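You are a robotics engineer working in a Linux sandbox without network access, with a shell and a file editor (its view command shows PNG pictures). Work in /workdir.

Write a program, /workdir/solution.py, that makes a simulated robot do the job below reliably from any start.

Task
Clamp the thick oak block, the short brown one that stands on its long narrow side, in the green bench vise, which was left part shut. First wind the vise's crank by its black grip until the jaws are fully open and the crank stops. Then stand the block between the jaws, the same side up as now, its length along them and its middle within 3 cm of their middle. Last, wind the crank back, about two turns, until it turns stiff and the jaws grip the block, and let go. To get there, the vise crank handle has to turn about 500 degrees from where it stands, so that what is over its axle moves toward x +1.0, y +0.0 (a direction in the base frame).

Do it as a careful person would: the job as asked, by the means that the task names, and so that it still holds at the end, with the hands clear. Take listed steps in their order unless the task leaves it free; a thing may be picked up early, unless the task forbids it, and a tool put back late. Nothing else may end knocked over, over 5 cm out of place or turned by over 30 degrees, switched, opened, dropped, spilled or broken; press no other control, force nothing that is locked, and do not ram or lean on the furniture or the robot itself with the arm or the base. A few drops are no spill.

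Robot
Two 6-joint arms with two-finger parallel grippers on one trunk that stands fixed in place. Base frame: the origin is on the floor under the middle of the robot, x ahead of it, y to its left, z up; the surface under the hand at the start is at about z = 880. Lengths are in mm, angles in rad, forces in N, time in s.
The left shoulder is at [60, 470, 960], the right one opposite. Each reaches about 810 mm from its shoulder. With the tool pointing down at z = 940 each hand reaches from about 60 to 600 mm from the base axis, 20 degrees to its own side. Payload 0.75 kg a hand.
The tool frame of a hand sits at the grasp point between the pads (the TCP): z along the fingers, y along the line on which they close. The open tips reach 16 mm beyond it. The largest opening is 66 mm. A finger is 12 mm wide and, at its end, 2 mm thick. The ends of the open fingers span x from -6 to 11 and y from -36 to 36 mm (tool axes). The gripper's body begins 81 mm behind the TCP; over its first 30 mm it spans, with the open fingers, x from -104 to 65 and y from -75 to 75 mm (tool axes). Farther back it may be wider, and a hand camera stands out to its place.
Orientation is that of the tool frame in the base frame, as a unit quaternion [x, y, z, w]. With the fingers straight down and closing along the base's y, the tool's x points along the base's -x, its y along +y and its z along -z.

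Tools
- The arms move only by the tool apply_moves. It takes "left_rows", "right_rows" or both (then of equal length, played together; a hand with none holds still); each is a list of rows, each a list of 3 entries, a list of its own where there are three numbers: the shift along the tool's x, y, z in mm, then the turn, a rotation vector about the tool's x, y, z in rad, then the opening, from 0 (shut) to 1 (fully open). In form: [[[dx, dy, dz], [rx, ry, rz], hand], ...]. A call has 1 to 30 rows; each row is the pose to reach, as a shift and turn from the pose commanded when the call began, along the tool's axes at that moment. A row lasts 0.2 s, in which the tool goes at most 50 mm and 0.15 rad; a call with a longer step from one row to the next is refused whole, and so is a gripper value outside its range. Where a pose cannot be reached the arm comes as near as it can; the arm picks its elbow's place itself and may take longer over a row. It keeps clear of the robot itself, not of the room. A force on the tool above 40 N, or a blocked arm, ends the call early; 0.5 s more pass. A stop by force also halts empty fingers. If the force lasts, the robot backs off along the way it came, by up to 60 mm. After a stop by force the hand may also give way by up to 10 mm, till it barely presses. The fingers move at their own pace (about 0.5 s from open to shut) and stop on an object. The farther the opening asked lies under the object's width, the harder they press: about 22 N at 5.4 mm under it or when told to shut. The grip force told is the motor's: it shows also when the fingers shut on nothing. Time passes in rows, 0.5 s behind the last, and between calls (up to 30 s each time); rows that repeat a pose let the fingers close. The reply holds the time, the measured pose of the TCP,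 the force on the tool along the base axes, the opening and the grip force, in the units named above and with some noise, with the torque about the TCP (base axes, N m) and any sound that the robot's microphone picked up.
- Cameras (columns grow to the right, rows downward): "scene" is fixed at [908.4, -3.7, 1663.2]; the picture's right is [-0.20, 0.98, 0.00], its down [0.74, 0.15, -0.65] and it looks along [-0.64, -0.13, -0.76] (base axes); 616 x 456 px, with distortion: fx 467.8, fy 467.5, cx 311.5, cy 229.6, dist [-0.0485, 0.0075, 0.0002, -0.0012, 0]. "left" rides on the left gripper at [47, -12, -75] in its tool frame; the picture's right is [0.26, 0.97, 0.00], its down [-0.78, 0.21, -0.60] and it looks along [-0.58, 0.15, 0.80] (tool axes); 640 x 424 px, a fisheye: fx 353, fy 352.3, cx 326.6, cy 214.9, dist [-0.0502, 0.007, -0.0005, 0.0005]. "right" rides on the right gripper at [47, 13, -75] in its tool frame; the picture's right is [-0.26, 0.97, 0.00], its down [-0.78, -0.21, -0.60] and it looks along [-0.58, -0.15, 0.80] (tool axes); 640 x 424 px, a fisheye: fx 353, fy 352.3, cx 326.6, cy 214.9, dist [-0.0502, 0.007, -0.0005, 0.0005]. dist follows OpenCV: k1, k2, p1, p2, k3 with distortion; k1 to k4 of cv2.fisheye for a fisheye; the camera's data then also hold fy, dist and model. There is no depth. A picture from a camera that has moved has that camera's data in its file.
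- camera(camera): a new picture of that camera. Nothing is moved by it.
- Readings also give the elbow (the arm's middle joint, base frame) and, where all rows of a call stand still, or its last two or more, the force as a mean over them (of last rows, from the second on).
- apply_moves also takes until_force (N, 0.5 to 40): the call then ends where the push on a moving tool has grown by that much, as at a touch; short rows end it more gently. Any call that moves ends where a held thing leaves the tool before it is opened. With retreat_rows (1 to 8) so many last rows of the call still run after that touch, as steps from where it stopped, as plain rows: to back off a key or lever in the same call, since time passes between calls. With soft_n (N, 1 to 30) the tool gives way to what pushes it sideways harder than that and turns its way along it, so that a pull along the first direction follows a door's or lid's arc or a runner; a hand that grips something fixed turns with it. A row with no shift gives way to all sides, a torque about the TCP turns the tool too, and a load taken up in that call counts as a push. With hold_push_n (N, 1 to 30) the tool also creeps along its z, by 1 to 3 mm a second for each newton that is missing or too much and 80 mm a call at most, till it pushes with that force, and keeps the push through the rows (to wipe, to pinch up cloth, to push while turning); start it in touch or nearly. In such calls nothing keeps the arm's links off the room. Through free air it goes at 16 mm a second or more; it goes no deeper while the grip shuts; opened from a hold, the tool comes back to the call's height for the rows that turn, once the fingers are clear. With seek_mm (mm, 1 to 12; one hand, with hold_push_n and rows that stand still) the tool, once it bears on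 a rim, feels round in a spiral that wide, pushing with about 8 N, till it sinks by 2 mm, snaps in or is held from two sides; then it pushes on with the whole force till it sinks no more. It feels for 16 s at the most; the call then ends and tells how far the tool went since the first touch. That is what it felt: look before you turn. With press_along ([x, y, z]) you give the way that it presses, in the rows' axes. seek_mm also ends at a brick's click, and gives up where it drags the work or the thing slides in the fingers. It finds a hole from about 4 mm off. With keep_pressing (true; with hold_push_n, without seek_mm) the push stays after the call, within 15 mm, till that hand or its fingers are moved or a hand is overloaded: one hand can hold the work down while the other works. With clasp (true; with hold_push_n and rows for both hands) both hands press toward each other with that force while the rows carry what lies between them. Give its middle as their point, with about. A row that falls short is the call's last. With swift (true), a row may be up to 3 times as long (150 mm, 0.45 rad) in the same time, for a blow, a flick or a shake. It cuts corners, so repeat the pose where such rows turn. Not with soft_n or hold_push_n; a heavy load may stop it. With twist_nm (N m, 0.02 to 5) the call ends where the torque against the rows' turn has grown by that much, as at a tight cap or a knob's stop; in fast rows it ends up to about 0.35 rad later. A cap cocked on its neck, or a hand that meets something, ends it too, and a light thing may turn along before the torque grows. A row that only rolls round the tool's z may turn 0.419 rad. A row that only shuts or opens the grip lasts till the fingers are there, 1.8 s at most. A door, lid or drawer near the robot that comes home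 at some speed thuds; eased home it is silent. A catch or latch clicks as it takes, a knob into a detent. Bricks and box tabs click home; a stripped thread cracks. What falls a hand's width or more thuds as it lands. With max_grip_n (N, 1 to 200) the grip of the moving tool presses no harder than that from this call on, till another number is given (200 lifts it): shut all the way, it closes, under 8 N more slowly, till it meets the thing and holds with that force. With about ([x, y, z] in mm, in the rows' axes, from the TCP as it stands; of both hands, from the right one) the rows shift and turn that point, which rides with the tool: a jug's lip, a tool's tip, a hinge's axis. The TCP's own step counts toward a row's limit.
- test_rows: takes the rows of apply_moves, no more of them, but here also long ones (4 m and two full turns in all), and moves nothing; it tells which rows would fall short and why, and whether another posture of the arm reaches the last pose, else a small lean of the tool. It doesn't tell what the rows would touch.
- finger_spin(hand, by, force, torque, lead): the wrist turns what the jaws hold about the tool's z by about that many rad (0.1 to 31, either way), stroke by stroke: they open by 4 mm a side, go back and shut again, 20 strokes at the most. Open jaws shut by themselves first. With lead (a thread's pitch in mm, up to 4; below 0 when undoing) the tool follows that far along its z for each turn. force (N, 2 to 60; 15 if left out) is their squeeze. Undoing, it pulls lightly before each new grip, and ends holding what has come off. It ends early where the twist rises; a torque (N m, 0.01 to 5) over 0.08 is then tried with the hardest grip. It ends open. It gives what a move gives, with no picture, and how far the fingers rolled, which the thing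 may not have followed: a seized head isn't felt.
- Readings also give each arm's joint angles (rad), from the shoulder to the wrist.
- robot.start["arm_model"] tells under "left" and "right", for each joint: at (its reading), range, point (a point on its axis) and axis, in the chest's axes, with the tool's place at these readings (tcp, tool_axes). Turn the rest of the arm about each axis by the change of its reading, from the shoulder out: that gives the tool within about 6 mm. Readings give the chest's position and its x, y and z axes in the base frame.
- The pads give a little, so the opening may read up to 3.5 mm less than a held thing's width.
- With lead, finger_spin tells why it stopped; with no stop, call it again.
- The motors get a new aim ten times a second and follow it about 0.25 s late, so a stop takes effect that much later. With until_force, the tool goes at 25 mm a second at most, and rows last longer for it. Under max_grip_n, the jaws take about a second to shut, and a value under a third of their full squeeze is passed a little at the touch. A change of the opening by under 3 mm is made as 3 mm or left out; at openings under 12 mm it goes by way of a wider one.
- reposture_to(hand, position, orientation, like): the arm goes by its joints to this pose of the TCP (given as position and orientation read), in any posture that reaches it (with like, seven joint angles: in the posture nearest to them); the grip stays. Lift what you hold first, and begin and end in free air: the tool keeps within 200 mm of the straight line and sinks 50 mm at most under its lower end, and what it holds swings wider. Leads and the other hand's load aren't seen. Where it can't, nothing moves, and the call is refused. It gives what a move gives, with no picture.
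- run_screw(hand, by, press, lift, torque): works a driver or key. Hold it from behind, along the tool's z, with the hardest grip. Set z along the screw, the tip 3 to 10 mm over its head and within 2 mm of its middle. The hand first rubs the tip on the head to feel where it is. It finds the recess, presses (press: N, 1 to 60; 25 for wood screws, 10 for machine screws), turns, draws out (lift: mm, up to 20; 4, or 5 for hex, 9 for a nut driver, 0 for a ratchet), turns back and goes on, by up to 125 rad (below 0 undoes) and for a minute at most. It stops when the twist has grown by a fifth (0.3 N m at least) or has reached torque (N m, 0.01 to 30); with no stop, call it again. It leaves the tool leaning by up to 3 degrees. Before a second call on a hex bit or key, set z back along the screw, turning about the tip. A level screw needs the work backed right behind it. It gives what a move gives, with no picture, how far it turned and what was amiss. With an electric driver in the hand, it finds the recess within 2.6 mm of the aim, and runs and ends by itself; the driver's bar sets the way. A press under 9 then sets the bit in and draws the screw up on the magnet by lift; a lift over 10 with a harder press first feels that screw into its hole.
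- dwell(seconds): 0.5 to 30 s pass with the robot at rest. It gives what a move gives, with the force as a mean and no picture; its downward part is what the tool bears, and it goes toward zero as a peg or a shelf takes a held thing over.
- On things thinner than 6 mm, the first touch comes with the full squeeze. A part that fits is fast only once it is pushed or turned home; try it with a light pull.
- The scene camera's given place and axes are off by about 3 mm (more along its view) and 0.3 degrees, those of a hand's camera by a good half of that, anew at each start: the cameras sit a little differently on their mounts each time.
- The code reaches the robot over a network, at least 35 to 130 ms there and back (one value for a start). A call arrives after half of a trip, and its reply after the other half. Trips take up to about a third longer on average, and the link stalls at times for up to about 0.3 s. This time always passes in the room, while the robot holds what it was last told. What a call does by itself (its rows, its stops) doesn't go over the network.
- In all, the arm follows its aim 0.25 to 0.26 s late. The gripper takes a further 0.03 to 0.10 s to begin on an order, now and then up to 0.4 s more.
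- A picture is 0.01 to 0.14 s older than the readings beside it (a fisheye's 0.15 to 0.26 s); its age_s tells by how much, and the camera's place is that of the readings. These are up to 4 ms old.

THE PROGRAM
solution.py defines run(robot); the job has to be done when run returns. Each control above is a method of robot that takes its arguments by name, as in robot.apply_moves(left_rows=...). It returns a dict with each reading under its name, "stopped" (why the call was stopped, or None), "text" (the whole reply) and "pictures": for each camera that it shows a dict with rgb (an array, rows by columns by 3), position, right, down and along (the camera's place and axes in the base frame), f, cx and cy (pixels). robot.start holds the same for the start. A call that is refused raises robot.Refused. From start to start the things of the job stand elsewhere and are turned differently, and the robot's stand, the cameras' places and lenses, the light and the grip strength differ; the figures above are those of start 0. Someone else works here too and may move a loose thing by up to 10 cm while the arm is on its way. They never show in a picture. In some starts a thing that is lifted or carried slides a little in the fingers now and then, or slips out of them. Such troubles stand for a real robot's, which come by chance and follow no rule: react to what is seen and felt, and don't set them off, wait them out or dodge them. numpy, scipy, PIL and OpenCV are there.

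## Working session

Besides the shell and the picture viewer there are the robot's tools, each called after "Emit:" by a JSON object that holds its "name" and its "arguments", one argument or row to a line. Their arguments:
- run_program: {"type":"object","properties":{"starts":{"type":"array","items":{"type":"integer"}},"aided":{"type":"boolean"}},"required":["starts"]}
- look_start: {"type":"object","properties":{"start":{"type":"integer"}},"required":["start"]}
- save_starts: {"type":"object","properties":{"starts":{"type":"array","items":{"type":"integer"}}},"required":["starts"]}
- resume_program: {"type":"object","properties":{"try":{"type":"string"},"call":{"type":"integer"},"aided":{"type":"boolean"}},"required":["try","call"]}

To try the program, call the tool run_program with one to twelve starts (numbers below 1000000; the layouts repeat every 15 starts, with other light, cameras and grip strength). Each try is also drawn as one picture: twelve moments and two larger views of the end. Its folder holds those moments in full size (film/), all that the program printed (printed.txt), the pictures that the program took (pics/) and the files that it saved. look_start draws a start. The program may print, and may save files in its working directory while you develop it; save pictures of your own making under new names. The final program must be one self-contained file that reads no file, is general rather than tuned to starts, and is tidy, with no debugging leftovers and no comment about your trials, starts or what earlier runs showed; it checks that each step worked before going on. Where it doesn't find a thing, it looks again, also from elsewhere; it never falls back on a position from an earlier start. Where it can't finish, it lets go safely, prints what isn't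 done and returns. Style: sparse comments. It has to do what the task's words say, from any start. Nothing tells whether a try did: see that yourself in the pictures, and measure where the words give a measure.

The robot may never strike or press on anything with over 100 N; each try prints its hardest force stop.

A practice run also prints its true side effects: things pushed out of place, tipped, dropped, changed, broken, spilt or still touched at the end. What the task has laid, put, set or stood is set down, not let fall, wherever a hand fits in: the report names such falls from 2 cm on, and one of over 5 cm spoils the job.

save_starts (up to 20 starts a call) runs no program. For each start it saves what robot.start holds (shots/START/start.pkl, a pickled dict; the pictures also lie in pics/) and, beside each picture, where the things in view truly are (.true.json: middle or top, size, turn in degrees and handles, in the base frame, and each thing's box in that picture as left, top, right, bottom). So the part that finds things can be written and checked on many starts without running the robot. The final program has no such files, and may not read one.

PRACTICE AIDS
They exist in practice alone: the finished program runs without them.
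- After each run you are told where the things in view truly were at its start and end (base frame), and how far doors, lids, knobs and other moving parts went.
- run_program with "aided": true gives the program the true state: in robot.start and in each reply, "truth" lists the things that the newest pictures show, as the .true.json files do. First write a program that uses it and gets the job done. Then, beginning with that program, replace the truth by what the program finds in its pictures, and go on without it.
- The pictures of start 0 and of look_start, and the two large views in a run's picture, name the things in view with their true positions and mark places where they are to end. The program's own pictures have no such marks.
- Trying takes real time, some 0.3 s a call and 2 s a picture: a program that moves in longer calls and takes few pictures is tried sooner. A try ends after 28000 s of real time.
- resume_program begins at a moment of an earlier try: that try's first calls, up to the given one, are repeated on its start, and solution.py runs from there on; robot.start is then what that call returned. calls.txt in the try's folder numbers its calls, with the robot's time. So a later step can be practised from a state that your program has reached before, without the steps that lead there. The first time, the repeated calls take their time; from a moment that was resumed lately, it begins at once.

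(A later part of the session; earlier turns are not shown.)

```bash
cd /workdir/dev; cat p1_shape.py p2_view.py p3_find.py
```

```text
# ---------------------------------------------------------------- shapes

OTHER, GREEN, BLACK, OAK = range(4)
Box = namedtuple("Box", "lo hi r kind link", defaults=(0,))
Rod = namedtuple("Rod", "a b r kind link", defaults=(0,))

# Vise frame: on the bench under the middle of the open jaws, x toward the crank, z up.
# The crank's angle counts from the open stop, where the grip stands over the axle.
LEAD = 6.0 / (2 * np.pi)
AXLE_Z, CRANK_R, GRIP_X = 60.0, 80.0, 185.0
SLIDE_Z, JAW_Z = 80.0, 135.0
BLOCK = np.array([140.0, 38.0, 85.0])


def slab(x0, x1, half, z0, z1, r=0, kind=OTHER, link=0):
    return Box(np.array([x0, -half, z0], float), np.array([x1, half, z1], float), r, kind, link)


BENCH_SHAPE = [slab(-1500, 95, 1500, -45, 0)]
IN_JAWS = [slab(-22, 16, BLOCK[0] / 2, SLIDE_Z, SLIDE_Z + BLOCK[2])]


def crank_point(angle, x=GRIP_X, r=CRANK_R):
    return np.array([x - LEAD * angle, r * np.sin(angle), AXLE_Z + r * np.cos(angle)])


def vise_shape(angle):
    """Base, body, anvil, fixed jaw, slide, moving jaw, spindle, crank bar and grip."""
    dx = -LEAD * angle
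    return [
        slab(-161, 10, 75.5, 0, 13, 3, GREEN), slab(-153, -27, 40, 13, 84, 5, GREEN),
        slab(-149.5, -81, 34.7, 85, 98.5),
        slab(-70, -29.5, 60, 86, 134.5, 6, GREEN), slab(-29.7, -25.3, 59.7, 104.5, 134),
        slab(-27, 35, 20, 41, 79),
        slab(25.3 + dx, 29.7 + dx, 59.7, 104.5, 134, 0, OTHER, 1), slab(29 + dx, 65 + dx, 60, 86, 134.5, 6, GREEN, 1),
        slab(35 + dx, 87.5 + dx, 28, 30, 89, 8, GREEN, 1),
        Rod(crank_point(angle, 85.5, 0), crank_point(angle, 168.8, 0), 13, OTHER, 1),
        Rod(crank_point(angle, 158.2, -60), crank_point(angle, 158.2, 88), 5, OTHER, 2),
        Rod(crank_point(angle, 159), crank_point(angle, 204), 10, BLACK, 2),
    ]


def block_shape(_=0.0):
    return [Box(-BLOCK / 2, BLOCK / 2, 0, OAK)]


def cast(parts, eye, rays):
    """Distance at which each ray enters each part (inf where it misses)."""
    out = np.full((len(parts), len(rays)), np.inf)
    rays = np.where(np.abs(rays) < 1e-9, 1e-9, rays)
    for i, part in enumerate(parts):
        if isinstance(part, Box):
            t0, t1 = (part.lo + 0.2 * part.r - eye) / rays, (part.hi - 0.2 * part.r - eye) / rays
            near, far = np.minimum(t0, t1).max(1), np.maximum(t0, t1).min(1)
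        else:
            axis, o = unit(part.b - part.a), eye - part.a
            along = rays @ axis + 1e-12
            d, e = rays - np.outer(along, axis), o - (o @ axis) * axis
            a, b = (d * d).sum(1) + 1e-12, d @ e
            disc = b * b - a * (e @ e - part.r ** 2)
            root = np.sqrt(np.maximum(disc, 0))
            t0, t1 = -(o @ axis) / along, (norm(part.b - part.a) - o @ axis) / along
            near = np.maximum((-b - root) / a, np.minimum(t0, t1))
            far = np.where(disc > 0, np.minimum((-b + root) / a, np.maximum(t0, t1)), -np.inf)
        hit = (near < far) & (far > 0)
        out[i, hit] = near[hit]
    return out


def contours(part, eye, pitch):
    """Yields points, tangents and outward normals of a part's edges, and whether they bound it."""
    def run(a, b):
        n = int(np.clip(norm(unit(b - eye) - unit(a - eye)) / pitch, 1, 40))
        return a + np.outer((np.arange(n) + 0.5) / n, b - a), np.tile(unit(b - a), (n, 1))

    if isinstance(part, Rod):
        P, T = run(part.a, part.b)
        axis, side = T[0], unit(np.cross(T[0], part.a - eye))
        if norm(np.cross(axis, part.a - eye)) > 1.5 * part.r:
            for s in (side, -side):
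                yield P + part.r * s, T, np.tile(s, (len(P), 1)), True
        for centre, face in ((part.a, -axis), (part.b, axis)):
            n = int(np.clip(6.3 * part.r / (pitch * norm(centre - eye)), 6, 48))
            w = np.arange(n)[:, None] * 2 * np.pi / n
            N = np.cos(w) * side + np.sin(w) * np.cross(axis, side)
            P = centre + part.r * N
            away = (((eye - P) * N).sum(1) < 0) == ((eye - centre) @ face > 0)
            yield P[away], np.cross(axis, N)[away], unit(N + face)[away], True
        return
    lo, hi = part.lo + part.r, part.hi - part.r
    for k in range(3):
        i, j = (k + 1) % 3, (k + 2) % 3
        for si, sj in ((-1, -1), (-1, 1), (1, -1), (1, 1)):
            a = lo.copy()
            a[i], a[j] = (hi if si > 0 else lo)[i], (hi if sj > 0 else lo)[j]
            faces = int((eye - a)[i] * si > part.r) + int((eye - a)[j] * sj > part.r)
            if faces == 1 or (faces == 2 and part.r == 0):
                P, T = run(a, a + EYE[k] * (hi - lo)[k])
                n = unit(np.cross(EYE[k], a - eye))
                n *= np.sign(n[i] * si + n[j] * sj) or 1
                yield P + part.r * n, T, np.tile(n, (len(P), 1)), faces == 1


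Outline = namedtuple("Outline", "P T N kind link part piece")


def outline(parts, pose, view, blockers=(), spacing=5.0):
    """The edge points of a shape that a camera sees, in the shape's frame."""
    eye = pose.inv()(view.pose.p)
    found = [(P, T, N, np.full(len(P), i), np.full(len(P), bounds))
             for i, part in enumerate(parts) for P, T, N, bounds in contours(part, eye, spacing / view.f[0])]
    P, T, N, own, bounds = map(np.concatenate, zip(*found))
    piece = np.repeat(np.arange(len(found)), [len(item[0]) for item in found])
    reach, index = norm(P - eye), np.arange(len(P))
    rays = unit(P + N * np.maximum(0.6, 1.5 * reach / view.f[0])[:, None] - eye)
    hits, direct = cast(parts, eye, rays), cast(parts, eye, unit(P - N * 0.6 - eye))
    hits[own, index] = direct[own, index] = np.inf
    keep = (direct.min(0) > reach - 1) & (hits.min(0) > reach - 6)
    for shape, place in blockers:
        keep &= cast(shape, place.inv()(view.pose.p), rays @ (place.R.T @ pose.R).T).min(0) > reach
    kinds = np.array([part.kind for part in parts])
    behind = np.where(np.isfinite(hits.min(0)), kinds[hits.argmin(0)], -1)
    keep &= ~((behind == GREEN) & (kinds[own] == GREEN))
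    flip = bounds & (behind == GREEN) & (kinds[own] == OTHER)
    kind = np.where(flip, GREEN, np.where(bounds, kinds[own], OTHER))
    N = np.where(flip[:, None], -N, N)
    link = np.array([part.link for part in parts])[own]
    return Outline(*(a[keep] for a in (P, T, N, kind, link, own, piece)))


def cover(edge, evidence):
    """Evidence summed so that every edge counts alike and no strong one stands in for a missing one."""
    member = edge.piece[:, None] == np.unique(edge.piece)
    member = member[:, member.sum(0) > 1]
    return (np.minimum(evidence @ (member / member.sum(0)), 0.5) - 0.2).sum(-1)


# ---------------------------------------------------------------- pictures

# Where the open fingers stand in the left hand's picture, as angles from its axis.
FINGERS = ([(-.295, -.3), (-.295, -.2), (-.6, .52), (-.65, .62), (-1, .62), (-1, -.23), (-.76, -.21)],
           [(.32, -.15), (.77, .15), (1, .15), (1, .62), (.35, .62), (.27, -.065)])
BINS = 16


def ramp(x, lo, hi):
    return np.clip((x - lo) / (hi - lo), 0, 1)


def sample(image, xy):
    flat = xy.reshape(len(xy), -1, 2).astype(np.float32)
    return cv2.remap(image, flat, None, cv2.INTER_LINEAR).reshape(xy.shape[:-1] + image.shape[2:])


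class View:
    def __init__(self, picture, camera):
        self.camera, self.rgb = camera, picture["rgb"]
        axes = np.array([picture["right"], picture["down"], picture["along"]], float).T
        self.pose = Pose(picture["position"], Rotation.from_matrix(axes).as_matrix())
        self.f = np.array([picture["f"], picture.get("fy", picture["f"])])
        self.c = np.array([picture["cx"], picture["cy"]])
        self.dist = np.pad(np.array(picture.get("dist", []), float), (0, 5))
        self.fisheye = picture.get("model") == "fisheye"

        image = cv2.GaussianBlur(self.rgb.astype(np.float32), (0, 0), 0.9)
        self.tone = 20 * np.sqrt(image + 12)
        r, g, b = np.moveaxis(np.log(cv2.GaussianBlur(image, (0, 0), 0.8) + 8), 2, 0)
        green = ramp(g - r, 0.04, 0.16) * ramp(g - b, -0.25, -0.12) * ramp(g - b, 0.45, 0.3)
        black = ramp(image.mean(2), 160, 70)
        wood = ramp(r - g, 0.02, 0.08) * ramp(r - b, 0.08, 0.2) * ramp(r, 3.3, 3.8)
        self.colour = np.dstack([np.ones_like(r), green, black, wood]).astype(np.float32)

        free = np.ones(r.shape, np.uint8)
        if camera != "scene":
            mirror = np.array([1 if camera == "left" else -1, 1])
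            for finger in FINGERS:
                cv2.fillPoly(free, [(np.array(finger) * mirror * self.f + self.c).astype(np.int32)], 0)
            rows, cols = np.indices(r.shape)
            free[np.hypot((cols - self.c[0]) / self.f[0], (rows - self.c[1]) / self.f[1]) > 1.02] = 0
        self.free = cv2.erode(free, np.ones((7, 7)), borderValue=0).astype(np.float32)
        self.maps = {}

    def project(self, X):
        x, y, z = np.moveaxis(self.pose.inv()(X), -1, 0)
        k = self.dist
        if self.fisheye:
            r = np.hypot(x, y) + 1e-9
            t = np.arctan2(r, z)
            s = t * (1 + t * t * (k[0] + t * t * (k[1] + t * t * k[2]))) / r
            return np.stack([x * s, y * s], -1) * self.f + self.c
        z = np.maximum(z, 1.0)
        a, b = x / z, y / z
        q = np.minimum(a * a + b * b, 2.0)
        s = 1 + q * (k[0] + q * (k[1] + q * k[4]))
        return np.stack([a * s + 2 * k[2] * a * b + k[3] * (q + 2 * a * a),
                         b * s + k[2] * (q + 2 * b * b) + 2 * k[3] * a * b], -1) * self.f + self.c

    def lookup(self, image, xy, *lead):
        col = np.clip(xy[..., 0] + 0.5, 0, image.shape[-1] - 1).astype(int)
        row = np.clip(xy[..., 1] + 0.5, 0, image.shape[-2] - 1).astype(int)
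        return image[(*lead, row, col)]

    def normals(self, edge, pose):
        xy = self.project(pose(edge.P))
        t = unit(self.project(pose(edge.P + 0.2 * edge.T)) - xy)
        n = np.stack([-t[:, 1], t[:, 0]], -1)
        out = self.project(pose(edge.P + 0.2 * edge.N)) - xy
        return xy, n * np.where((n * out).sum(1) < 0, -1, 1)[:, None]

    @staticmethod
    def evidence(across, along, inside, outside, kind):
        """How much a colour step looks like the edge of a thing of this kind."""
        step = across / (across + 5.0) * across ** 2 / (across ** 2 + 2 * along ** 2 + 1e-3)
        trust = np.choose(kind, [0.55, 1.0, 1.0, 1.0])
        return step * trust * inside * (1 - np.choose(kind, [0.0, 1.0, 0.4, 0.0]) * outside)

    def edge_maps(self, slack):
        """Edge evidence by kind and direction, spread by slack pixels."""
        if slack not in self.maps:
            gx, gy = (cv2.Sobel(self.tone, -1, *d) / 8 for d in ((1, 0), (0, 1)))
            xx, xy, yy = (cv2.blur((a * b).sum(2), (2, 2)) for a, b in ((gx, gx), (gx, gy), (gy, gy)))
            maps = np.zeros((4, BINS) + xx.shape, np.float32)
            disc = cv2.getStructuringElement(cv2.MORPH_ELLIPSE, (slack + 1, slack + 1))
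            for k in range(BINS):
                c, s = float(np.cos(k * 2 * np.pi / BINS)), float(np.sin(k * 2 * np.pi / BINS))
                across = np.maximum(c * c * xx + 2 * c * s * xy + s * s * yy, 0)
                across, along = np.sqrt(across), np.sqrt(np.maximum(xx + yy - across, 0))
                inside, outside = (np.roll(self.colour, (round(d * s), round(d * c)), (0, 1)) for d in (3, -3))
                for kind in range(4):
                    e = self.evidence(across, along, inside[..., kind], outside[..., kind], kind)
                    e = cv2.GaussianBlur(cv2.dilate(e.astype(np.float32), disc), (0, 0), slack / 2)
                    maps[kind, k] = np.where(self.free, e, 0.18)
            self.maps[slack] = maps
        return self.maps[slack]

    def rough(self, edge, pose, points, slack):
        """Evidence at each point of many placings (rows of points) of one outline."""
        n = self.normals(edge, pose)[1]
        bins = np.round(np.arctan2(n[:, 1], n[:, 0]) * BINS / (2 * np.pi)).astype(int) % BINS
        return self.lookup(self.edge_maps(slack), self.project(points), edge.kind, bins)

    def profiles(self, xy, n, kind, span):
        """Edge peaks along each normal: their offsets and their evidence."""
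        s = np.arange(-span - 3, span + 4.0)
        line = xy[:, None] + s[:, None] * n[:, None]
        t = np.stack([-n[:, 1], n[:, 0]], -1)[:, None] * 1.5
        left, mid, right = (sample(self.tone, line + d * t) for d in (-1, 0, 1))
        mean = (left + mid + right) / 3
        g = norm(mean[:, 2:] - mean[:, :-2]) / 2
        before, across, after = g[:, 1:-3], g[:, 2:-2], g[:, 3:-1]
        along = norm(right - left)[:, 3:-3] / 3
        colour = sample(self.colour, line)[np.arange(len(xy)), :, kind]
        e = self.evidence(across, along, colour[:, :-6], colour[:, 6:], kind[:, None])
        e *= (across >= before) & (across > after) & (sample(self.free, line)[:, 3:-3] > 0.9)
        fine = 0.5 * (before - after) / np.minimum(before - 2 * across + after, -1e-6)
        return s[3:-3] + np.clip(fine, -0.5, 0.5), e


# ---------------------------------------------------------------- fitting shapes to pictures

Fit = namedtuple("Fit", "pose angle score match cover count spread")


def freedoms(pose, shift=(0, 0, 0), tilt=(0, 0, 0), about=None, crank=0.0):
    """Standard deviations (mm, degrees; the pose's axes) as columns of turn, shift and crank angle."""
    lever = np.zeros(3) if about is None else pose.p - about
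    cols = [np.r_[0, 0, 0, axis * s, 0] for axis, s in zip(pose.R.T, shift) if s]
    cols += [np.r_[axis, np.cross(axis, lever), 0] * rad(s) for axis, s in zip(pose.R.T, tilt) if s]
    cols += [np.r_[np.zeros(6), rad(crank)]] if crank else []
    return np.array(cols).T


def varied(pose, angle, step):
    return Pose(pose.p + step[3:6], rot(step[:3]) @ pose.R), angle + step[6]


def crank_rates(edge):
    swing = np.cross([-1.0, 0, 0], edge.P - UP * AXLE_Z) * (edge.link == 2)[:, None]
    return swing - np.outer(edge.link > 0, EYE[0]) * LEAD


def refine(view, shape, pose0, angle0, S, x, blockers=(), widths=(7, 4, 2.5, 1.5, 1.0)):
    """Draws a shape's outline onto the picture's edges, holding it to its prior (pose0, angle0, S)."""
    x, info = x.copy(), np.eye(len(x))
    for width in widths:
        pose, angle = varied(pose0, angle0, S @ x)
        edge = outline(shape(angle), pose, view, blockers)
        xy, n = view.normals(edge, pose)
        seen = view.lookup(view.free, xy) > 0
        if seen.sum() < 12:
            return Fit(pose, angle, -1.0, 0.0, 0.0, 0, S)
        edge, xy, n = Outline(*(a[seen] for a in edge)), xy[seen], n[seen]
        offsets, e = view.profiles(xy, n, edge.kind, int(3 * width + 2))
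        X = pose(edge.P)
        G = np.stack([((view.project(X + 0.1 * d) - xy) * n).sum(1) * 10 for d in EYE], 1)
        J = np.column_stack([np.cross(X - pose.p, G), G, (crank_rates(edge) @ pose.R.T * G).sum(1)]) @ S
        dx = np.zeros_like(x)
        for _ in range(5):
            w = e ** 2 * np.exp(-0.5 * ((offsets - (J @ dx)[:, None]) / width) ** 2)
            total = w.sum(1)
            aim = (w * offsets).sum(1) / (total + 1e-9)
            weight = total / (total + 0.08) * 0.3 / width ** 2
            info = np.eye(len(x)) + J.T @ (J * weight[:, None])
            dx = np.linalg.solve(info, J.T @ (weight * aim) - x)
        x += dx
    match = (e * np.exp(-0.5 * ((offsets - (J @ dx)[:, None]) / 1.3) ** 2)).max(1)
    spread = S @ np.linalg.cholesky(np.linalg.inv(info))
    score = (match - 0.12).sum() - 0.5 * x @ x
    return Fit(*varied(pose0, angle0, S @ x), score, match.mean(), cover(edge, match), len(match), spread)


def search(view, shape, pose, angle, S, blockers=(), draws=4000, keep=5):
    """Best fit of a shape near a guess: random placings are scored, the best ones refined."""
    edge = outline(shape(angle), pose, view, blockers, spacing=9.0)
    if len(edge.P) < 6:
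        return Fit(pose, angle, -1.0, 0.0, 0.0, 0, S)
    rng = np.random.default_rng(0)
    rates = crank_rates(edge)

    def scores(xs, slack):
        steps = xs @ S.T
        local = edge.P + steps[:, 6, None, None] * rates
        turns = Rotation.from_rotvec(steps[:, :3]).as_matrix() @ pose.R
        points = local @ turns.transpose(0, 2, 1) + (pose.p + steps[:, 3:6])[:, None]
        return (view.rough(edge, pose, points, slack) - 0.18).sum(1) - 0.25 * (xs * xs).sum(1)

    slack = 4 if view.camera == "scene" else 8
    xs = rng.normal(size=(draws, S.shape[1]))
    xs = xs[np.argsort(-scores(xs, slack))[:24]]
    for scale in (0.35, 0.2, 0.12):
        tries = xs[:, None] + scale * rng.normal(size=(len(xs), 50, len(xs[0]))) * (np.arange(50) > 0)[:, None]
        got = scores(tries.reshape(-1, len(xs[0])), slack).reshape(len(xs), 50)
        xs, best = tries[np.arange(len(xs)), got.argmax(1)], got.max(1)
    starts, marks = [np.zeros(S.shape[1])], []
    for x in xs[np.argsort(-best)]:
        mark = view.project(varied(pose, angle, S @ x)[0](edge.P))
        if len(marks) < keep and all(norm(mark - m).mean() > slack for m in marks):
            marks.append(mark)
            starts.append(x)
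    return max((refine(view, shape, pose, angle, S, x, blockers) for x in starts), key=lambda fit: fit.score)


def crank_support(view, pose, angle):
    """Edge evidence for the crank's bar and grip at this angle."""
    parts = vise_shape(angle)
    edge = outline(parts[-2:], pose, view, [(parts[:-2] + BENCH_SHAPE, pose)])
    xy, n = view.normals(edge, pose)
    use = view.lookup(view.free, xy) > 0
    if use.sum() < 8:
        return 0.0
    offsets, e = view.profiles(xy[use], n[use], np.full(use.sum(), OTHER), 5)
    return ((e * np.exp(-0.5 * (offsets / 2.0) ** 2)).max(1) - 0.12).sum()


BLOCK_POINTS = np.vstack([grid(np.linspace(-70, 70, 8), (-19, 19), z) for z in (-42.5, -14, 14, 42.5)])
STANDING, LYING = Pose(UP * BLOCK[2] / 2), Pose(UP * BLOCK[1] / 2, rot([np.pi / 2, 0, 0]))


def best_places(view, shape, angle, poses, offsets):
    """For each pose of a shape, the best of the given offsets."""
    places = []
    for pose in poses:
        edge = outline(shape(angle), pose, view, spacing=7.0)
        edge = Outline(*(a[edge.link < 2] for a in edge))
        got = view.rough(edge, pose, pose(edge.P) + offsets[:, None], 4 if view.camera == "scene" else 8)
        got = cover(edge, got) if shape is block_shape else (got - 0.18).sum(1)
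        places.append((got.max(), pose.shifted(offsets[got.argmax()])))
    return places


def spaced(places, count, apart, turn=0.3):
    kept = []
    for _, pose in sorted(places, key=lambda place: -place[0]):
        if all(pose.gap(other)[0] > apart or pose.gap(other)[1] > turn for other in kept):
            kept.append(pose)
            if len(kept) == count:
                break
    return kept


def loose(view, pose, shift, yaw, crank=0.0):
    """Freedoms of a thing on the bench, with the camera's own error added."""
    own = freedoms(Pose(pose.p), (shift, shift, 0), (0, 0, yaw), crank=crank)
    error = (2.5, 0.3) if view.camera == "scene" else (6.0, 3.0)
    return merged(own, freedoms(pose, [error[0]] * 3, [error[1]] * 3, view.pose.p))


def merged(*sets):
    axes, sizes, _ = np.linalg.svd(np.hstack(sets), full_matrices=False)
    return (axes * sizes)[:, sizes > 1e-7]


def find_vise(view, angle, blockers):
    """The vise anywhere in a picture."""
    spots = grid(range(100, 1000, 20), range(-900, 900, 20), BENCH + 60)
    body = spots[:, None] + grid(range(-60, 61, 20), range(-60, 61, 20))
    green = view.lookup(view.colour[..., GREEN] * view.free, view.project(body)).mean(1)
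    offsets = grid(range(-54, 55, 6), range(-54, 55, 6))
    places = []
    for spot in spaced([(g, Pose(p)) for g, p in zip(green, spots) if g > 0.12], 3, 130):
        poses = [upright(*spot.p, yaw) * Pose([55, 0, -60]) for yaw in rad(np.arange(0, 360, 9))]
        places += best_places(view, vise_shape, angle, poses, offsets)
    fits = [search(view, vise_shape, pose, angle, loose(view, pose, 8, 5), blockers, 500, 2)
            for pose in spaced(places, 5, 25)]
    return max(fits, key=lambda fit: fit.score, default=None)


def woodiness(view, pose, blockers):
    """The share of the block's visible part that has the colour of wood."""
    points = pose(0.8 * BLOCK_POINTS)
    xy, rays = view.project(points), unit(points - view.pose.p)
    seen = view.lookup(view.free, xy) > 0
    for shape, at in blockers:
        seen &= cast(shape, at.inv()(view.pose.p), rays @ at.R).min(0) > norm(points - view.pose.p)
    return np.mean(view.lookup(view.colour[..., OAK], xy[seen]) > 0.5) if seen.any() else 0.0


def find_block(view, vise, blockers, rest, centre, radius):
    """Fits of the block, standing or lying, on this part of the bench."""
    tiles = grid(range(200, 950, 90), range(-810, 811, 90), BENCH)
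    offsets = grid(range(-45, 45, 5), range(-45, 45, 5))
    wood = view.lookup(view.colour[..., OAK] * view.free, view.project(tiles[:, None] + offsets + rest.p)).mean(1)
    places = []
    for tile in tiles[(wood > 0.1) & (vise.inv()(tiles)[:, 0] < 140) & (norm((tiles - centre)[:, :2]) < radius)]:
        poses = [upright(*tile, yaw) * rest for yaw in rad(np.arange(0, 180, 10))]
        places += best_places(view, block_shape, 0.0, poses, offsets)
    fits = [search(view, block_shape, pose, 0.0, loose(view, pose, 6, 5), blockers, 300, 1)
            for pose in spaced(places, 30, 20)]
    return [fit for fit in fits if fit.count > 20 and woodiness(view, fit.pose, blockers) > 0.65]
```

```bash
cd /workdir/dev; cat p4_arm.py; cat dbg.py; cat x11.py t35.py
```

```text
# ---------------------------------------------------------------- arms

class Unfinished(Exception):
    pass


ORIGIN = Pose([0, 0, 0])
WRIST = np.array([0, 0, -200.0])
TRUNK = [slab(-245, 180, 605, 700, 835), Rod(np.array([-205.0, 0, 835]), np.array([-205.0, 0, 1600]), 40, OTHER)], ORIGIN
HAND_BODY = [slab(-104, -25, 30, -135, -81), slab(-30, 30, 75, -135, -65), slab(25, 68, 35, -95, -62),
             slab(-24, 24, 50, -65, -25), slab(-12, 14, 34, -25, 16)]
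HAND_POINTS = np.vstack([grid((-6, 11), (-36, 36), 16), grid((-25, 22), (-55, 55), -40), grid((-60,), (-30, 30), -135)]
                        + [grid((-28, 28), (-75, 0, 75), z) for z in (-65, -100)]
                        + [grid((65,), (-35, 0, 35), z) for z in (-62, -95)]
                        + [grid((-104,), (-30, 0, 30), z) for z in (-85, -120)]
                        + [grid((-35, 35), (-35, 35), z) for z in (-160, -215)])
SHOULDER, ELBOW = np.eye(6)[1:3]


def distance(points, things):
    """Least distance of the points from a list of (shape, pose)."""
    least = np.inf
    for shape, pose in things:
        local = pose.inv()(points)
        for part in shape:
            if isinstance(part, Box):
                over = np.maximum(part.lo - local, local - part.hi)
                d = norm(np.maximum(over, 0)) + np.minimum(over.max(1), 0)
            else:
                span = part.b - part.a
                share = np.clip((local - part.a) @ span / (span @ span), 0, 1)
                d = norm(local - part.a - np.outer(share, span)) - part.r
            least = min(least, d.min())
    return least


def swing(a, b, axis):
    return np.arctan2(cross(a, b) @ axis, a @ b - (a @ axis) * (b @ axis))


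def cross(a, b):
    return np.array([a[1] * b[2] - a[2] * b[1], a[2] * b[0] - a[0] * b[2], a[0] * b[1] - a[1] * b[0]])


def wrap(angle):
    return (angle + np.pi) % (2 * np.pi) - np.pi


def leaning(tilt):
    """Tool axes with the fingers down and leaning toward +x."""
    return rot([0, np.pi - rad(tilt), 0])


def line(start, goal, step):
    turn = rotvec(start.R.T @ goal.R)
    n = max(1, int(np.ceil(max(norm(goal.p - start.p) / step, norm(turn) / 0.13))))
    return [Pose(start.p + (goal.p - start.p) * i / n, start.R @ rot(turn * i / n)) for i in range(1, n + 1)]


def joined(stops, step):
    return [pose for a, b in zip(stops, stops[1:]) for pose in line(a, b, step)]


def legs(stops, step=0.025):
    """Postures evenly spaced between the given ones."""
    return [q for a, b in zip(stops, stops[1:]) for q in np.linspace(a, b, int(np.abs(b - a).max() / step) + 2)[1:]]


class Arm:
    JOINTS = [0, 1, 3, 4, 5, 6]

    def __init__(self, robot, side):
        self.robot, self.side = robot, side
        model = robot.start["arm_model"][side]
        chest = Pose(robot.start["chest position"], np.array(robot.start["chest axes"]).T)
        self.limits = np.array(model["range"])[self.JOINTS]
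        self.points = chest(np.array(model["point"])[self.JOINTS])
        self.axes = unit(np.array(model["axis"])[self.JOINTS] @ chest.R.T)
        self.tool = chest * Pose(model["tcp"], Rotation.from_matrix(np.array(model["tool_axes"]).T).as_matrix())
        self.tool, self.points, self.axes = self.chain(-np.array(model["at"])[self.JOINTS])
        self.shoulder = self.points[1]
        self.read(robot.start)
        self.aim, self.opening = self.pose, 1.0
        self.mount = self.pose.inv() * View(robot.start["pictures"][side], side).pose

    def chain(self, q):
        frame, points, axes = ORIGIN, [], []
        for point, axis, angle in zip(self.points, self.axes, q):
            points.append(frame(point))
            axes.append(frame.R @ axis)
            turn = rot(axis * angle)
            frame = frame * Pose(point - turn @ point, turn)
        return frame * self.tool, np.array(points), np.array(axes)

    def at(self, q):
        return self.chain(q)[0]

    def solve(self, pose, bend=1):
        """Joint angles for a pose, elbow up and the wrist bent to the given side; stretched if out of reach."""
        a, (_, shoulder, elbow, _, wrist, _) = self.axes, self.points
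        turn = pose.R @ self.tool.R.T
        target = pose.p + turn @ (wrist - self.tool.p) - shoulder
        upper, lower = elbow - shoulder, wrist - elbow
        cosine = (target @ target - upper @ upper - lower @ lower) / (2 * norm(upper) * norm(lower))
        q0 = swing(cross(a[1], UP), target, a[0])
        q2 = np.arccos(np.clip(cosine, -1, 1)) - swing(upper, lower, a[2])
        q1 = swing(upper + rot(a[2] * q2) @ lower, rot(-a[0] * q0) @ target, a[1])
        rest = (rot(a[0] * q0) @ rot(a[1] * q1) @ rot(a[2] * q2)).T @ turn
        q4 = bend * np.arccos(np.clip(a[3] @ rest @ a[5] * np.sign(a[3] @ a[5]), -1, 1))
        q3 = swing(rot(a[4] * q4) @ a[5], rest @ a[5], a[3])
        q5 = swing(a[4], (rot(a[3] * q3) @ rot(a[4] * q4)).T @ rest @ a[4], a[5])
        return np.array([q0, q1, q2, q3, q4, q5])

    def near(self, pose):
        """Joint angles for a pose in the arm's present kind of posture."""
        return self.q + wrap(self.solve(pose, 1 if self.q[4] > 0 else -1) - self.q)

    def drawn_in(self, pose, elbow):
        """The pose, shifted toward the shoulder until the elbow is bent this much."""
        inward = unit((self.shoulder - pose(WRIST)) * [1, 1, 0])
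        options = (pose.shifted(d * inward) for d in range(0, 150, 2))
        return next((option for option in options if self.solve(option)[2] >= elbow), pose)

    def ease(self, q):
        """Margin (rad) of a posture from joint limits, a straight elbow and a straight wrist."""
        return min((q - self.limits[:, 0]).min(), (self.limits[:, 1] - q).min(), 0.6 * (q[2] - 0.22), abs(q[4]) - 0.2)

    def ease_along(self, poses, bend=1):
        postures = [self.solve(pose, bend) for pose in poses]
        least = min(map(self.ease, postures))
        return least if least < 0 or np.abs(np.diff(postures, axis=0)).max(initial=0) < 0.7 else -1.0

    def room(self, q, things):
        """Distance of the hand and forearm from the things and from the robot itself."""
        pose, points, _ = self.chain(q)
        forearm = points[2] + np.outer([0, 0.25, 0.5, 0.75], points[4] - points[2])
        hand = pose(HAND_POINTS)
        return min(distance(np.vstack([hand, forearm - 35 * UP, forearm + 35 * UP]), [TRUNK, *things]),
                   distance(hand, [(self.links(pose, points)[:2], ORIGIN)]))

    def links(self, pose, points):
        ends = [self.shoulder - 130 * UP, self.shoulder, points[2], points[4], pose([0, 0, -120])]
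        return [Rod(a, b, r, OTHER) for a, b, r in zip(ends, ends[1:], (55, 45, 40, 40))]

    def solids(self, q=None):
        pose, points, _ = self.chain(self.q if q is None else q)
        return [(self.links(pose, points), ORIGIN), (HAND_BODY, pose)]

    def read(self, reply):
        name = self.side + "_"
        self.pose = Pose(reply[name + "position"], Rotation.from_quat(reply[name + "orientation"]).as_matrix())
        self.q = np.array(reply[name + "joint angles"])[self.JOINTS]
        self.force = np.array(reply[name + "ft_force"])
        self.width = reply[name + "width"]

    def play(self, poses, opening=None):
        """Runs through the poses, one a row. False if a stop cut that short."""
        if opening is not None:
            self.opening = opening
        poses = joined([self.aim, *poses], 48.0)
        for i in range(0, len(poses), 30):
            part, back = poses[i:i + 30], self.aim.inv()
            rows = [[(back * pose).p.tolist(), rotvec((back * pose).R).tolist(), self.opening] for pose in part]
            reply = self.robot.apply_moves(**{self.side + "_rows": rows})
            self.read(reply)
            self.aim = self.pose if reply["stopped"] else part[-1]
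            DBG_REPLY(self, reply)  # DBG
            if reply["stopped"]:
                return False
        return True

    def through(self, goals, step=30.0, opening=None):
        return self.play(joined([self.aim, *goals], step) + goals[-1:], opening)

    def follow(self, postures, step=45.0):
        poses, marks = [self.at(q) for q in postures], [self.aim]
        for pose, after in zip(poses, poses[1:]):
            if marks[-1].gap(after)[0] > 0.9 * step or marks[-1].gap(after)[1] > 0.125:
                marks.append(pose)
        return self.through(marks[1:] + poses[-1:], step)

    def fingers(self, opening):
        return any(self.play([self.aim] * 4, opening) for _ in range(3))

    def reach(self, goal, within=2.0, step=20.0, straight=True, stops=0):
        """Brings the reading to the goal. The command leads by what each soft, sticking joint needs."""
        end, before, extra, width = self.near(goal), None, np.zeros(6), self.width
        for _ in range(7 + stops):
            off, turn = self.pose.gap(goal)
            if off < within and turn < 0.01 * within:
                break
            now = self.near(self.pose)
            if before is not None:
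                stuck = (np.abs(now - before) < 0.3 * np.abs(end - before)) & ((end - now) * (end - before) > 0)
                extra = np.clip(2 * extra + end - now, -0.008, 0.008) * stuck
            path = [self.near(pose) for pose in line(self.pose, goal, 10.0)] if straight else legs([now, end], 0.01)
            path = np.array(path) + self.near(self.aim) - now + extra
            path[:, 2] = np.maximum(path[:, 2], 0.28)
            lead, before = self.at(path[-1]).p - goal.p, now
            if norm(lead) > 70 or lead[2] < -25:
                break
            if not self.follow(path, step):
                stops, before = stops - 1, None
                if stops < 0 or self.width < width - 10:
                    return False
        if self.pose.gap(goal)[0] > within: LOG("  reach off", self.side, self.pose.p - goal.p, "lead", self.aim.p - self.pose.p)  # DBG
        return self.pose.gap(goal)[0] < within + 4

    def fold(self, elbow):
        """Bends a stretched elbow and lifts the hand a little.

        Drawing straight in would add the friction of shoulder and elbow up to a stop by force,
        so the hand rises by the shoulder alone and comes down by the elbow alone.
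        """
        start, by = self.near(self.aim), max(elbow - self.q[2], 0)
        top = start - (by / 2 + 0.09) * SHOULDER
        path = legs([start, top - 0.035 * (SHOULDER + ELBOW), top, top + by * ELBOW], 0.01)
        wrists = [self.at(q)(WRIST) - self.at(start)(WRIST) for q in path]
        return self.follow([self.near(self.aim.shifted(shift)) for shift in wrists], 15.0)

    def route(self, end, things):
        """Postures from here to the given one that keep clear of the things; None if none are found."""
        def clear(path, rate):
            return all(self.room(q, things) > min(40.0, ends[0] + rate * norm(q - start), ends[1] + rate * norm(q - end))
                       for q in path[::3])

        def lifted(q, height):
            return [self.solve(self.drawn_in(self.at(q).shifted(height * UP), 0.5), np.sign(q[4]))] if height else []

        start, rng = self.q, np.random.default_rng(0)
        ends = self.room(start, things) - 8, self.room(end, things) - 8
        options = [[]] + [lifted(start, a) + lifted(end, b)
                          for h in (60, 120, 200) for a, b in ((h, 0), (0, h), (h, h))]
        middle = (start + end) / 2 + [0, -0.3, -0.2, 0, 0, 0]
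        options += [[middle + rng.normal(size=6) * (0.1 + i / 250)] for i in range(150)]
        options += [lifted(start, 100) + stops + lifted(end, 100) for stops in options[10::2]]
        for rate, stops in product((60, 25), options):
            if all(self.ease(q) > 0 for q in stops) and clear(legs([start, *stops, end]), rate):
                return legs([start, *stops, end])
        return None

    def reposture(self, q):
        pose = self.at(q)
        try:
            reply = self.robot.reposture_to(hand=self.side, position=pose.p.tolist(), like=np.insert(q, 2, 0).tolist(),
                                            orientation=Rotation.from_matrix(pose.R).as_quat().tolist())
        except self.robot.Refused:
            LOG("reposture refused", q, self.q)  # DBG
            return False
        self.read(reply)
        self.aim = self.pose if reply["stopped"] else pose
        LOG("reposture", q, self.q, reply["stopped"])  # DBG
        return not reply["stopped"]

    def travel(self, end, things):
        """Goes to a posture through free air, by the joints where the wrist is straight. True on arrival."""
        for _ in range(4):
            path = None if end is None or self.ease(end) < 0 else self.route(end, things)
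            if path is None:
                LOG(self.side, "NO ROUTE", self.q, end)  # DBG
                return False
            parts = [(straight, list(part)) for straight, part in groupby(path, key=lambda q: abs(q[4]) < 0.2)]
            went = all(self.reposture(part[-1]) if straight else self.follow(part) for straight, part in parts)
            if went and np.abs(self.q - end).max() < 0.3:
                return True
            LOG(self.side, "NOT THERE", self.q, end)  # DBG
            if went:
                return self.reposture(end)
            if self.q[2] > 1.3:
                break
        return False


import pickle, os
np.set_printoptions(precision=1,suppress=True,linewidth=200)
import sys
def LOG(*a):
    f=sys.stdout if 'dv' in sys.modules else open('log.txt','a')
    print(*[round(float(x),2) if isinstance(x,(float,np.floating)) else x for x in a],file=f); f.flush()
_N=[0]; TRUTH={}
def DBG_KEEP(job,reply,camera):
    _N[0]+=1; TRUTH.clear(); TRUTH.update({t['name']:t for t in reply.get('truth',[])})
    arms={a.side:(a.pose.p,a.pose.R,a.q,a.width) for a in job.arms}
    pickle.dump(dict(reply={k:v for k,v in reply.items() if k!='arm_model'},arms=arms,angle=job.angle,vise=None if job.vise is None else (job.vise.p,job.vise.R)),open('k%03d_%s.pkl'%(_N[0],camera),'wb'))
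def DBG_DRAW(view,items,tag=''):
    im=np.ascontiguousarray(view.rgb[...,::-1])
    for parts,pose,*bl in items:
        e=outline(parts,pose,view,bl[0] if bl else ()); xy=view.project(pose(e.P))
        for p,kd in zip(xy,e.kind):
            if np.abs(p).max()<2000: cv2.circle(im,tuple(p.round().astype(int)),1,[(255,255,0),(0,0,255),(0,255,255),(255,0,0)][kd],-1)
    cv2.imwrite('o%03d_%s%s.jpg'%(_N[0],view.camera,tag),im)
def DBG_SIGHT(job,arm,view,fit,grip):
    g=crank_point(fit.angle); h=TRUTH.get('vise crank handle')
    LOG('  sight',_N[0],'m %.2f n %d grip %.2f'%(fit.match,fit.count,grip),'ang %.1f (was %.1f)'%(np.degrees(fit.angle),np.degrees(job.angle)),'true',h and h['now'],'err',fit.pose(g)-job.vise(g),np.degrees(rotvec(fit.pose.R@job.vise.R.T)))
    DBG_DRAW(view,[(vise_shape(fit.angle),fit.pose,[(BENCH_SHAPE+IN_JAWS*job.loaded,fit.pose)])])
def RESUME(robot,start):
    s=pickle.load(open('/workdir/shots/%d/start.pkl'%start,'rb'))
    if 'arm_model' in robot.start and 'pictures' in robot.start and len(robot.start['pictures'])==3 and robot.start['clock']<0.5: return Job(robot)
    now=robot.apply_moves(left_rows=[[[0,0,0],[0,0,0],1.0]]) if 'left_position' not in robot.start else robot.start
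    keep=robot.start
    robot.start=s
    job=Job(robot)
    for a in job.arms: a.read(now); a.aim=a.pose; a.opening=1.0 if a.width>60 else 0.0
    return job
_REC=[]
def DBG_REPLY(arm,reply):
    _REC.append(dict(side=arm.side,aim=(arm.aim.p,arm.aim.R),qa=arm.solve(arm.aim,np.sign(arm.q[4])),q=arm.q,pose=(arm.pose.p,arm.pose.R),f=arm.force,t=reply[arm.side+'_torque'],stopped=reply['stopped'],w=arm.width,clock=reply['clock']))
    pickle.dump(_REC,open('rec.pkl','wb'))
    TRUTH.update({t['name']:t for t in reply.get('truth',[])})
    if reply['stopped'] or 'short' in reply['text']: LOG(arm.side,'REPLY',[l[:220] for l in reply['text'].split('\n') if ('short' in l or 'stop' in l) and not l.startswith('stops so')])
    for l in reply['text'].split('\n'):
        if 'sound' in l or 'heard' in l: LOG('SOUND',l[:200])
def DBG_TRUE(name,key): return TRUTH.get(name,{}).get(key)
_O=[]
def DBG_OPT(*a):
    if a: _O.append(a); return
    for o in sorted(_O,reverse=True)[:1]: LOG('plan merit,side,tilt,turn,lean,share,ease,gap',*o)
    _O.clear()
def DBG_BLOCK(job,view,fit):
    bl=job.blockers(view.camera)
    LOG('  block',_N[0],view.camera,'s %.1f m %.2f c %.2f n %d'%(fit.score,fit.match,fit.cover,fit.count),'wood %.2f'%woodiness(view,fit.pose,bl),fit.pose.p,np.degrees(rotvec(fit.pose.R)),'true',DBG_TRUE('oak corner block','centre'),DBG_TRUE('oak corner block','yaw'))
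    DBG_DRAW(view,[(block_shape(),fit.pose,bl)])
def DBG_ALIGN(job,view,fit,bl):
    LOG('  align',_N[0],view.camera,'m %.2f n %d ang %.0f'%(fit.match,fit.count,np.degrees(fit.angle)),fit.pose.p-job.vise.p,np.degrees(rotvec(fit.pose.R@job.vise.R.T)))
    DBG_DRAW(view,[(vise_shape(fit.angle),fit.pose,bl)])
def TRUE_VISE():
    h=TRUTH.get('vise crank handle')
    if h is None: return None
    u=unit(-np.array(h['axis'],float)); o=np.array(h['pivot'])-(90-LEAD*rad(h['now']))*u
    return upright(o[0],o[1],880,np.arctan2(u[1],u[0]))
def DBG_HELD(job,view,fit,before):
    rel=job.vise.inv()*fit.pose; V=TRUE_VISE(); c=DBG_TRUE('oak corner block','centre')
    r=rel.R@rot(-UP*np.sign(rel.yaw)*np.pi/2)
    LOG('  held',_N[0],view.camera,'m %.2f c %.2f n %d w %.2f'%(fit.match,fit.cover,fit.count,woodiness(view,fit.pose,job.blockers(view.camera))),'rel',rel.p,np.degrees(rotvec(r)),'true',V and c and V.inv()(c),DBG_TRUE('oak corner block','yaw'),'sd',norm(job.vise.R.T@fit.spread[3:6]),np.degrees(norm(job.vise.R.T@fit.spread[:3])),'moved',fit.pose.p-before.p)
    DBG_DRAW(view,[(vise_shape(job.angle),job.vise,[(block_shape(),fit.pose)]+job.blockers(view.camera,False)),(block_shape(),fit.pose,job.blockers(view.camera))])
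def DBG_CANDS(job,view,fits):
    fits=sorted(fits,key=lambda f:-f.cover)
    for f in fits[:3]: LOG('  cand',_N[0],view.camera,'c %.2f m %.2f n %d'%(f.cover,f.match,f.count),f.pose.p,np.degrees(f.pose.yaw),'true',DBG_TRUE('oak corner block','centre'))
    DBG_DRAW(view,[(block_shape(),f.pose) for f in fits[:1]])
def DBG_BEST(fits):
    c=DBG_TRUE('oak corner block','centre')
    return next(f for f in fits if c is None or norm(f.pose.p-c)<25).pose
def DBG_TIP(tag,arm):
    b=TRUTH.get('oak corner block',{}); LOG(' ',tag,arm.pose(FINGERTIPS),'lead',arm.aim.p-arm.pose.p,'F',arm.force,'block',b.get('centre'),b.get('yaw'),b.get('tilt'))
def SYNC(job):
    for a in job.arms: a.reposture(a.solve(a.pose.shifted(10*UP),np.sign(a.q[4])))
def run(robot):
    out = {"start": {k: v for k, v in robot.start.items()}}
    for cam in ("left", "right", "scene"):
        out[cam] = robot.camera(camera=cam)
    pickle.dump(out, open("hold.pkl", "wb"))
from dv import *
ims=[]
for d in ('042','041'):
    H=pickle.load(open(f'../runs/{d}_start69/hold.pkl','rb')); st=H['start']
    pose=Pose(st['right_position'],Rotation.from_quat(st['right_orientation']).as_matrix())
    v=View(H['right']['pictures']['right'],'right'); im=v.rgb.copy(); mount=pose.inv()*v.pose
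    z=np.arange(-30,22.0)
    for x,c in((-6,(255,0,0)),(2.5,(0,255,0)),(11,(0,255,255))):
        P=np.column_stack([0*z+x,0*z-np.sign(mount.p[1])*19,z]); xy=v.project(pose(P))
        for p in xy[::2]: cv2.circle(im,tuple(p.round().astype(int)),1,c,-1)
        if x==2.5: print(np.round(sample(v.tone,xy[None])[0].mean(1)).astype(int))
    ims.append(cv2.resize(im[100:424,100:424,::-1],None,fx=1.7,fy=1.7))
cv2.imwrite('/workdir/pics/m.png',np.hstack(ims))
```

```bash
cd /workdir/dev; tail -6 ../solution.py; cat lg.sh dv.py ed.py; ls ../runs | tail -30; grep -n -E "carry|fold|grasp off|PUT" ../runs/016_start44/log.txt ../runs/016_start48/log.txt ../runs/033_start69/log.txt ../runs/033_start72/log.txt | cut -c1-220; sed -n 92,108p ../runs/016_start44/calls.txt | cut -c1-160
```

```text
    for a in job.arms: a.reposture(a.solve(a.pose.shifted(10*UP),np.sign(a.q[4])))
def run(robot):
    out = {"start": {k: v for k, v in robot.start.items()}}
    for cam in ("left", "right", "scene"):
        out[cam] = robot.camera(camera=cam)
    pickle.dump(out, open("hold.pkl", "wb"))
#!/bin/bash
# short digest of the logs of a run
for d in /workdir/runs/$1_*; do echo "== $(basename $d)"; grep -E '^(seated|fold|INSERT|PICK|PUT|standing|post False|SOUND|WOUND|SLIP)|REPLY|FAILED|NO ROUTE|NOT THERE|refused' $d/log.txt | sed -E "s/REPLY \['stopped in row [0-9]+ \([a-z]+ hand\): (the force on the tool passed its limit)?/STOP/; s/\(the readings.*//; s/np.float64//g" | cut -c1-110 | tr '\n' '|'; echo; done
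import json,pickle,glob,sys,os,time
from PIL import Image
for f in sorted(glob.glob('/workdir/dev/p[0-9]_*.py')): exec(compile(open(f).read(),f,'exec'))
exec(open('/workdir/dev/dbg.py').read())
from common import load
from mont import mont
np.set_printoptions(precision=1,suppress=True,linewidth=200)
def tv(T):
    h=T['vise crank handle']; u=-np.array(h['axis']); u/=np.linalg.norm(u); a=rad(h['now'])
    o=np.array(h['pivot'])-(90-LEAD*a)*u
    return upright(o[0],o[1],880,np.arctan2(u[1],u[0])),a
def tb(T):
    b=T['oak corner block']; return upright(b['centre'][0],b['centre'][1],b['centre'][2]+.5,rad(b['yaw']))
def draw(view,items,k=2,crop=True):
    im=cv2.resize(view.rgb,None,fx=k,fy=k,interpolation=cv2.INTER_CUBIC); A=[]
    for parts,pose,*bl in items:
        e=outline(parts,pose,view,bl[0] if bl else ()); xy=view.project(pose(e.P)); A.append(xy)
        for p,kd in zip(xy,e.kind):
            if np.abs(p).max()<2000: cv2.circle(im,tuple(((p+.5)*k-.5).round().astype(int)),1 if k<3 else 2,[(0,255,255),(255,0,0),(255,255,0),(0,0,255)][kd],-1)
    if crop:
        A=np.vstack(A); lo=np.clip(A.min(0)-15,0,None)*k; hi=np.clip(A.max(0)+15,20,2000)*k
        im=im[int(lo[1]):int(hi[1]),int(lo[0]):int(hi[0])]
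    return im
def sub(f,a,b):
    s=open(f).read(); assert s.count(a)==1,(f,a,s.count(a)); open(f,'w').write(s.replace(a,b))
def between(f,a,b,new):
    s=open(f).read(); i=s.index(a); j=s.index(b,i) if b else len(s); open(f,'w').write(s[:i]+new+s[j:])
030_start57
030_start58
030_start59
030_start60
030_start61
031_start63
032_start62
032_start65
032_start68
032_start78
033_start64
033_start66
033_start67
033_start69
033_start70
033_start71
033_start72
033_start73
033_start74
033_start75
033_start76
033_start77
034_start69
036_start69
037_start69
038_start69
039_start69
040_start69
041_start69
042_start69
../runs/016_start44/log.txt:66:grasp off [-0.6  0.6 -0.1] [669.3 288.3 915. ] [ 0.5  1.   0.6 -0.9  1.4  1.5] lead [ 0.3  1.6 -4.8]
../runs/016_start44/log.txt:68:fold [ 0.5  0.8  0.8 -0.9  1.4  1.5] [-26.9  14.9  24.9] [16.1 -9.5 -0.5]
../runs/016_start44/log.txt:69:carry [-0.2  0.6  0.9] [2.2 0.6 6.3] [ 0.5  0.8  0.8 -0.9  1.4  1.5] [-25.1  14.1  -4.2] 37.5 None
../runs/016_start44/log.txt:71:carry [ 0.8  0.4 -0.9] [-5.5  0.9 14.4] [ 0.5  0.6  0.8 -0.9  1.4  1.4] [ 18.4 -10.1   2.6] 0.0 None
../runs/016_start44/log.txt:72:PUT BACK 0.0
../runs/016_start44/log.txt:138:grasp off [ 0.1 -0.6  1.8] [323.4  40.2 913.1] [ 1.2  0.8  0.9 -0.5  1.8  2. ] lead [-1.9 -0.6 -5.1]
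../runs/016_start48/log.txt:67:grasp off [ 0.7 -0.1  2.1] [ 523.  -368.2  917.4] [ 0.3  0.4  1.4 -0.1  1.3  0.3] lead [-0.2  1.  -5. ]
../runs/016_start48/log.txt:69:carry [0.7 1.4 5.5] [-0.3 -1.8 17.7] [ 0.3  0.4  1.3 -0.1  1.4  0.3] [21.4  6.3  0.8] 37.7 None
../runs/016_start48/log.txt:71:carry [-1.8 -0.7  3.8] [ 1.8  0.7 -3.8] [0.2 0.4 0.8 0.1 1.8 0.3] [-21.   -2.9 -13.9] 0.0 None
../runs/016_start48/log.txt:72:PUT BACK 0.0
../runs/016_start48/log.txt:88:grasp off [ 0.2 -0.6  2.1] [ 529.3 -369.4  916.2] [ 0.3  0.4  1.4 -0.1  1.3  0.4] lead [-2.2  0.9 -7.2]
../runs/016_start48/log.txt:90:carry [-0.1  0.3  3.3] [-0.2 -1.4 18.2] [ 0.3  0.4  1.3 -0.1  1.4  0.4] [10.8  3.1 -5.4] 37.7 None
../runs/016_start48/log.txt:91:carry [-3.3 -0.4  2.7] [-2.  -1.9 15.3] [0.2 0.4 0.8 0.1 1.8 0.4] [ 6.2  2.1 -6.5] 37.7 None
../runs/016_start48/log.txt:92:carry [-0.2 -0.4  0.4] [-2.1 -0.2  6.1] [ 0.5 -0.1  1.5  0.   1.6  0.5] [13.3  6.7  5.9] 37.7 None
../runs/033_start69/log.txt:67:grasp off [ 0.3 -1.6  1.3] [ 636.5 -214.8  919.1] [ 0.5  0.7  1.1 -0.3  0.9  0.6] lead [ 1.6 -0.5 22.3]
../runs/033_start69/log.txt:69:carry [ 0.7 -0.3  2.6] [ 2.7 -0.1 25.8] [ 0.5  0.6  1.  -0.3  1.   0.6] [ -9.6  -4.8 -11.1] 37.7 None
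../runs/033_start69/log.txt:70:carry [ 2.8 -0.1  0.3] [-4.  -2.9 22.6] [ 0.6  0.3  1.1 -0.4  1.3  0.7] [22.4 14.6  5. ] 37.7 None
../runs/033_start69/log.txt:71:carry [-2.  -0.8  1. ] [ 1.  -3.5 11.1] [ 1.  -0.1  1.6 -0.5  1.3  1. ] [ 9.3 16.5  5.5] 37.7 None
../runs/033_start69/log.txt:79:PUT BACK 0.0
../runs/033_start72/log.txt:66:grasp off [-0.8  0.  -2.9] [ 670.5 -272.6  928.1] [ 0.4  0.6  1.1 -0.4  0.8  0.6] lead [ 0.4  0.3 25.5]
../runs/033_start72/log.txt:69:carry [ 0.4 -0.3 13.2] [0. 0. 0.] [ 0.4  0.6  1.  -0.3  0.9  0.6] [-14.5  -5.8  -6.1] 0.0 None
../runs/033_start72/log.txt:70:PUT BACK 0.0
../runs/033_start72/log.txt:89:grasp off [-0.6  2.6 -1.5] [ 667.  -269.9  921.7] [ 0.4  0.6  1.1 -0.2  0.8  0.4] lead [-0.2 -1.8 -4.7]
../runs/033_start72/log.txt:91:carry [ 0.2 -0.7 -2.1] [ 0.5  0.9 33.1] [ 0.4  0.6  1.  -0.2  0.9  0.4] [  4.7   2.3 -11.3] 37.4 None
../runs/033_start72/log.txt:92:carry [-0.1  0.9  0.2] [ 3.1  0.8 -5.6] [ 0.5  0.3  1.1 -0.3  1.2  0.5] [1.1 0.5 3.9] 37.4 None
../runs/033_start72/log.txt:93:carry [-1.5 -0.4  0.7] [ 0.1 -3.6 11.4] [ 0.9  0.   1.5 -0.5  1.3  0.9] [ 9.4 10.4  0.7] 37.4 None
92 175.5 s apply_moves
93 176.5 s apply_moves
94 177.4 s apply_moves
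95 177.5 s camera
96 179.5 s apply_moves
97 180.6 s apply_moves
98 182.2 s apply_moves
99 186.1 s apply_moves
100 191.1 s apply_moves
101 192.1 s apply_moves
102 193.0 s apply_moves
103 195.7 s apply_moves
104 197.4 s apply_moves
105 198.5 s apply_moves
106 200.3 s apply_moves
107 201.6 s apply_moves
108 203.0 s apply_moves
```

Emit:
{"name": "resume_program", "arguments": {
  "try": "016_start44",
  "call": 102,
  "aided": true
}}

```text
start 44: the program ran to its end; ended at 193 s after 3 calls; force stops 0; side effects: vise block is still touched; picture: runs/043_start44/film.png
truly, at the start (base frame, mm): vise crank handle middle [366.0, 211.0, 925.0], turned to 500.0 degrees (shut 0.0, open 2880.0); oak corner block middle [668.0, 282.0, 922.0], turned 45.0 degrees; vise jaws top [476.0, 118.0, 960.0], turned -135.0 degrees; vise sliding jaw middle [456.0, 138.0, 960.0], slid to 8.3 (shut 0.0, open 48.0)
truly, at the end (base frame, mm): vise crank handle middle [368.0, 225.0, 959.0], turned to 1.8 degrees (shut 0.0, open 2880.0); oak corner block middle [652.0, 292.0, 930.0], turned 45.0 degrees; vise jaws top [470.0, 124.0, 960.0], turned -135.0 degrees; cedar shim middle [799.0, 219.0, 883.0], turned 43.0 degrees; cedar shim middle [834.0, 184.0, 883.0], turned 48.0 degrees; vise sliding jaw middle [450.0, 144.0, 960.0], slid to 0.0 (shut 0.0, open 48.0); countertop sample middle [940.0, 49.0, 940.0], turned -135.0 degrees; wood glue bottle middle [806.0, -212.0, 962.0], turned -155.0 degrees
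truly, parts that move: vise crank handle turns from 0 (shut) to 2880 (open) degrees: 500 at the start, -0 to 500 on the way, 1.8 at the end; vise sliding jaw slides from 0 (shut) to 48 (open) mm: 8.3 at the start, 0 to 8.3 on the way, 0 at the end
```

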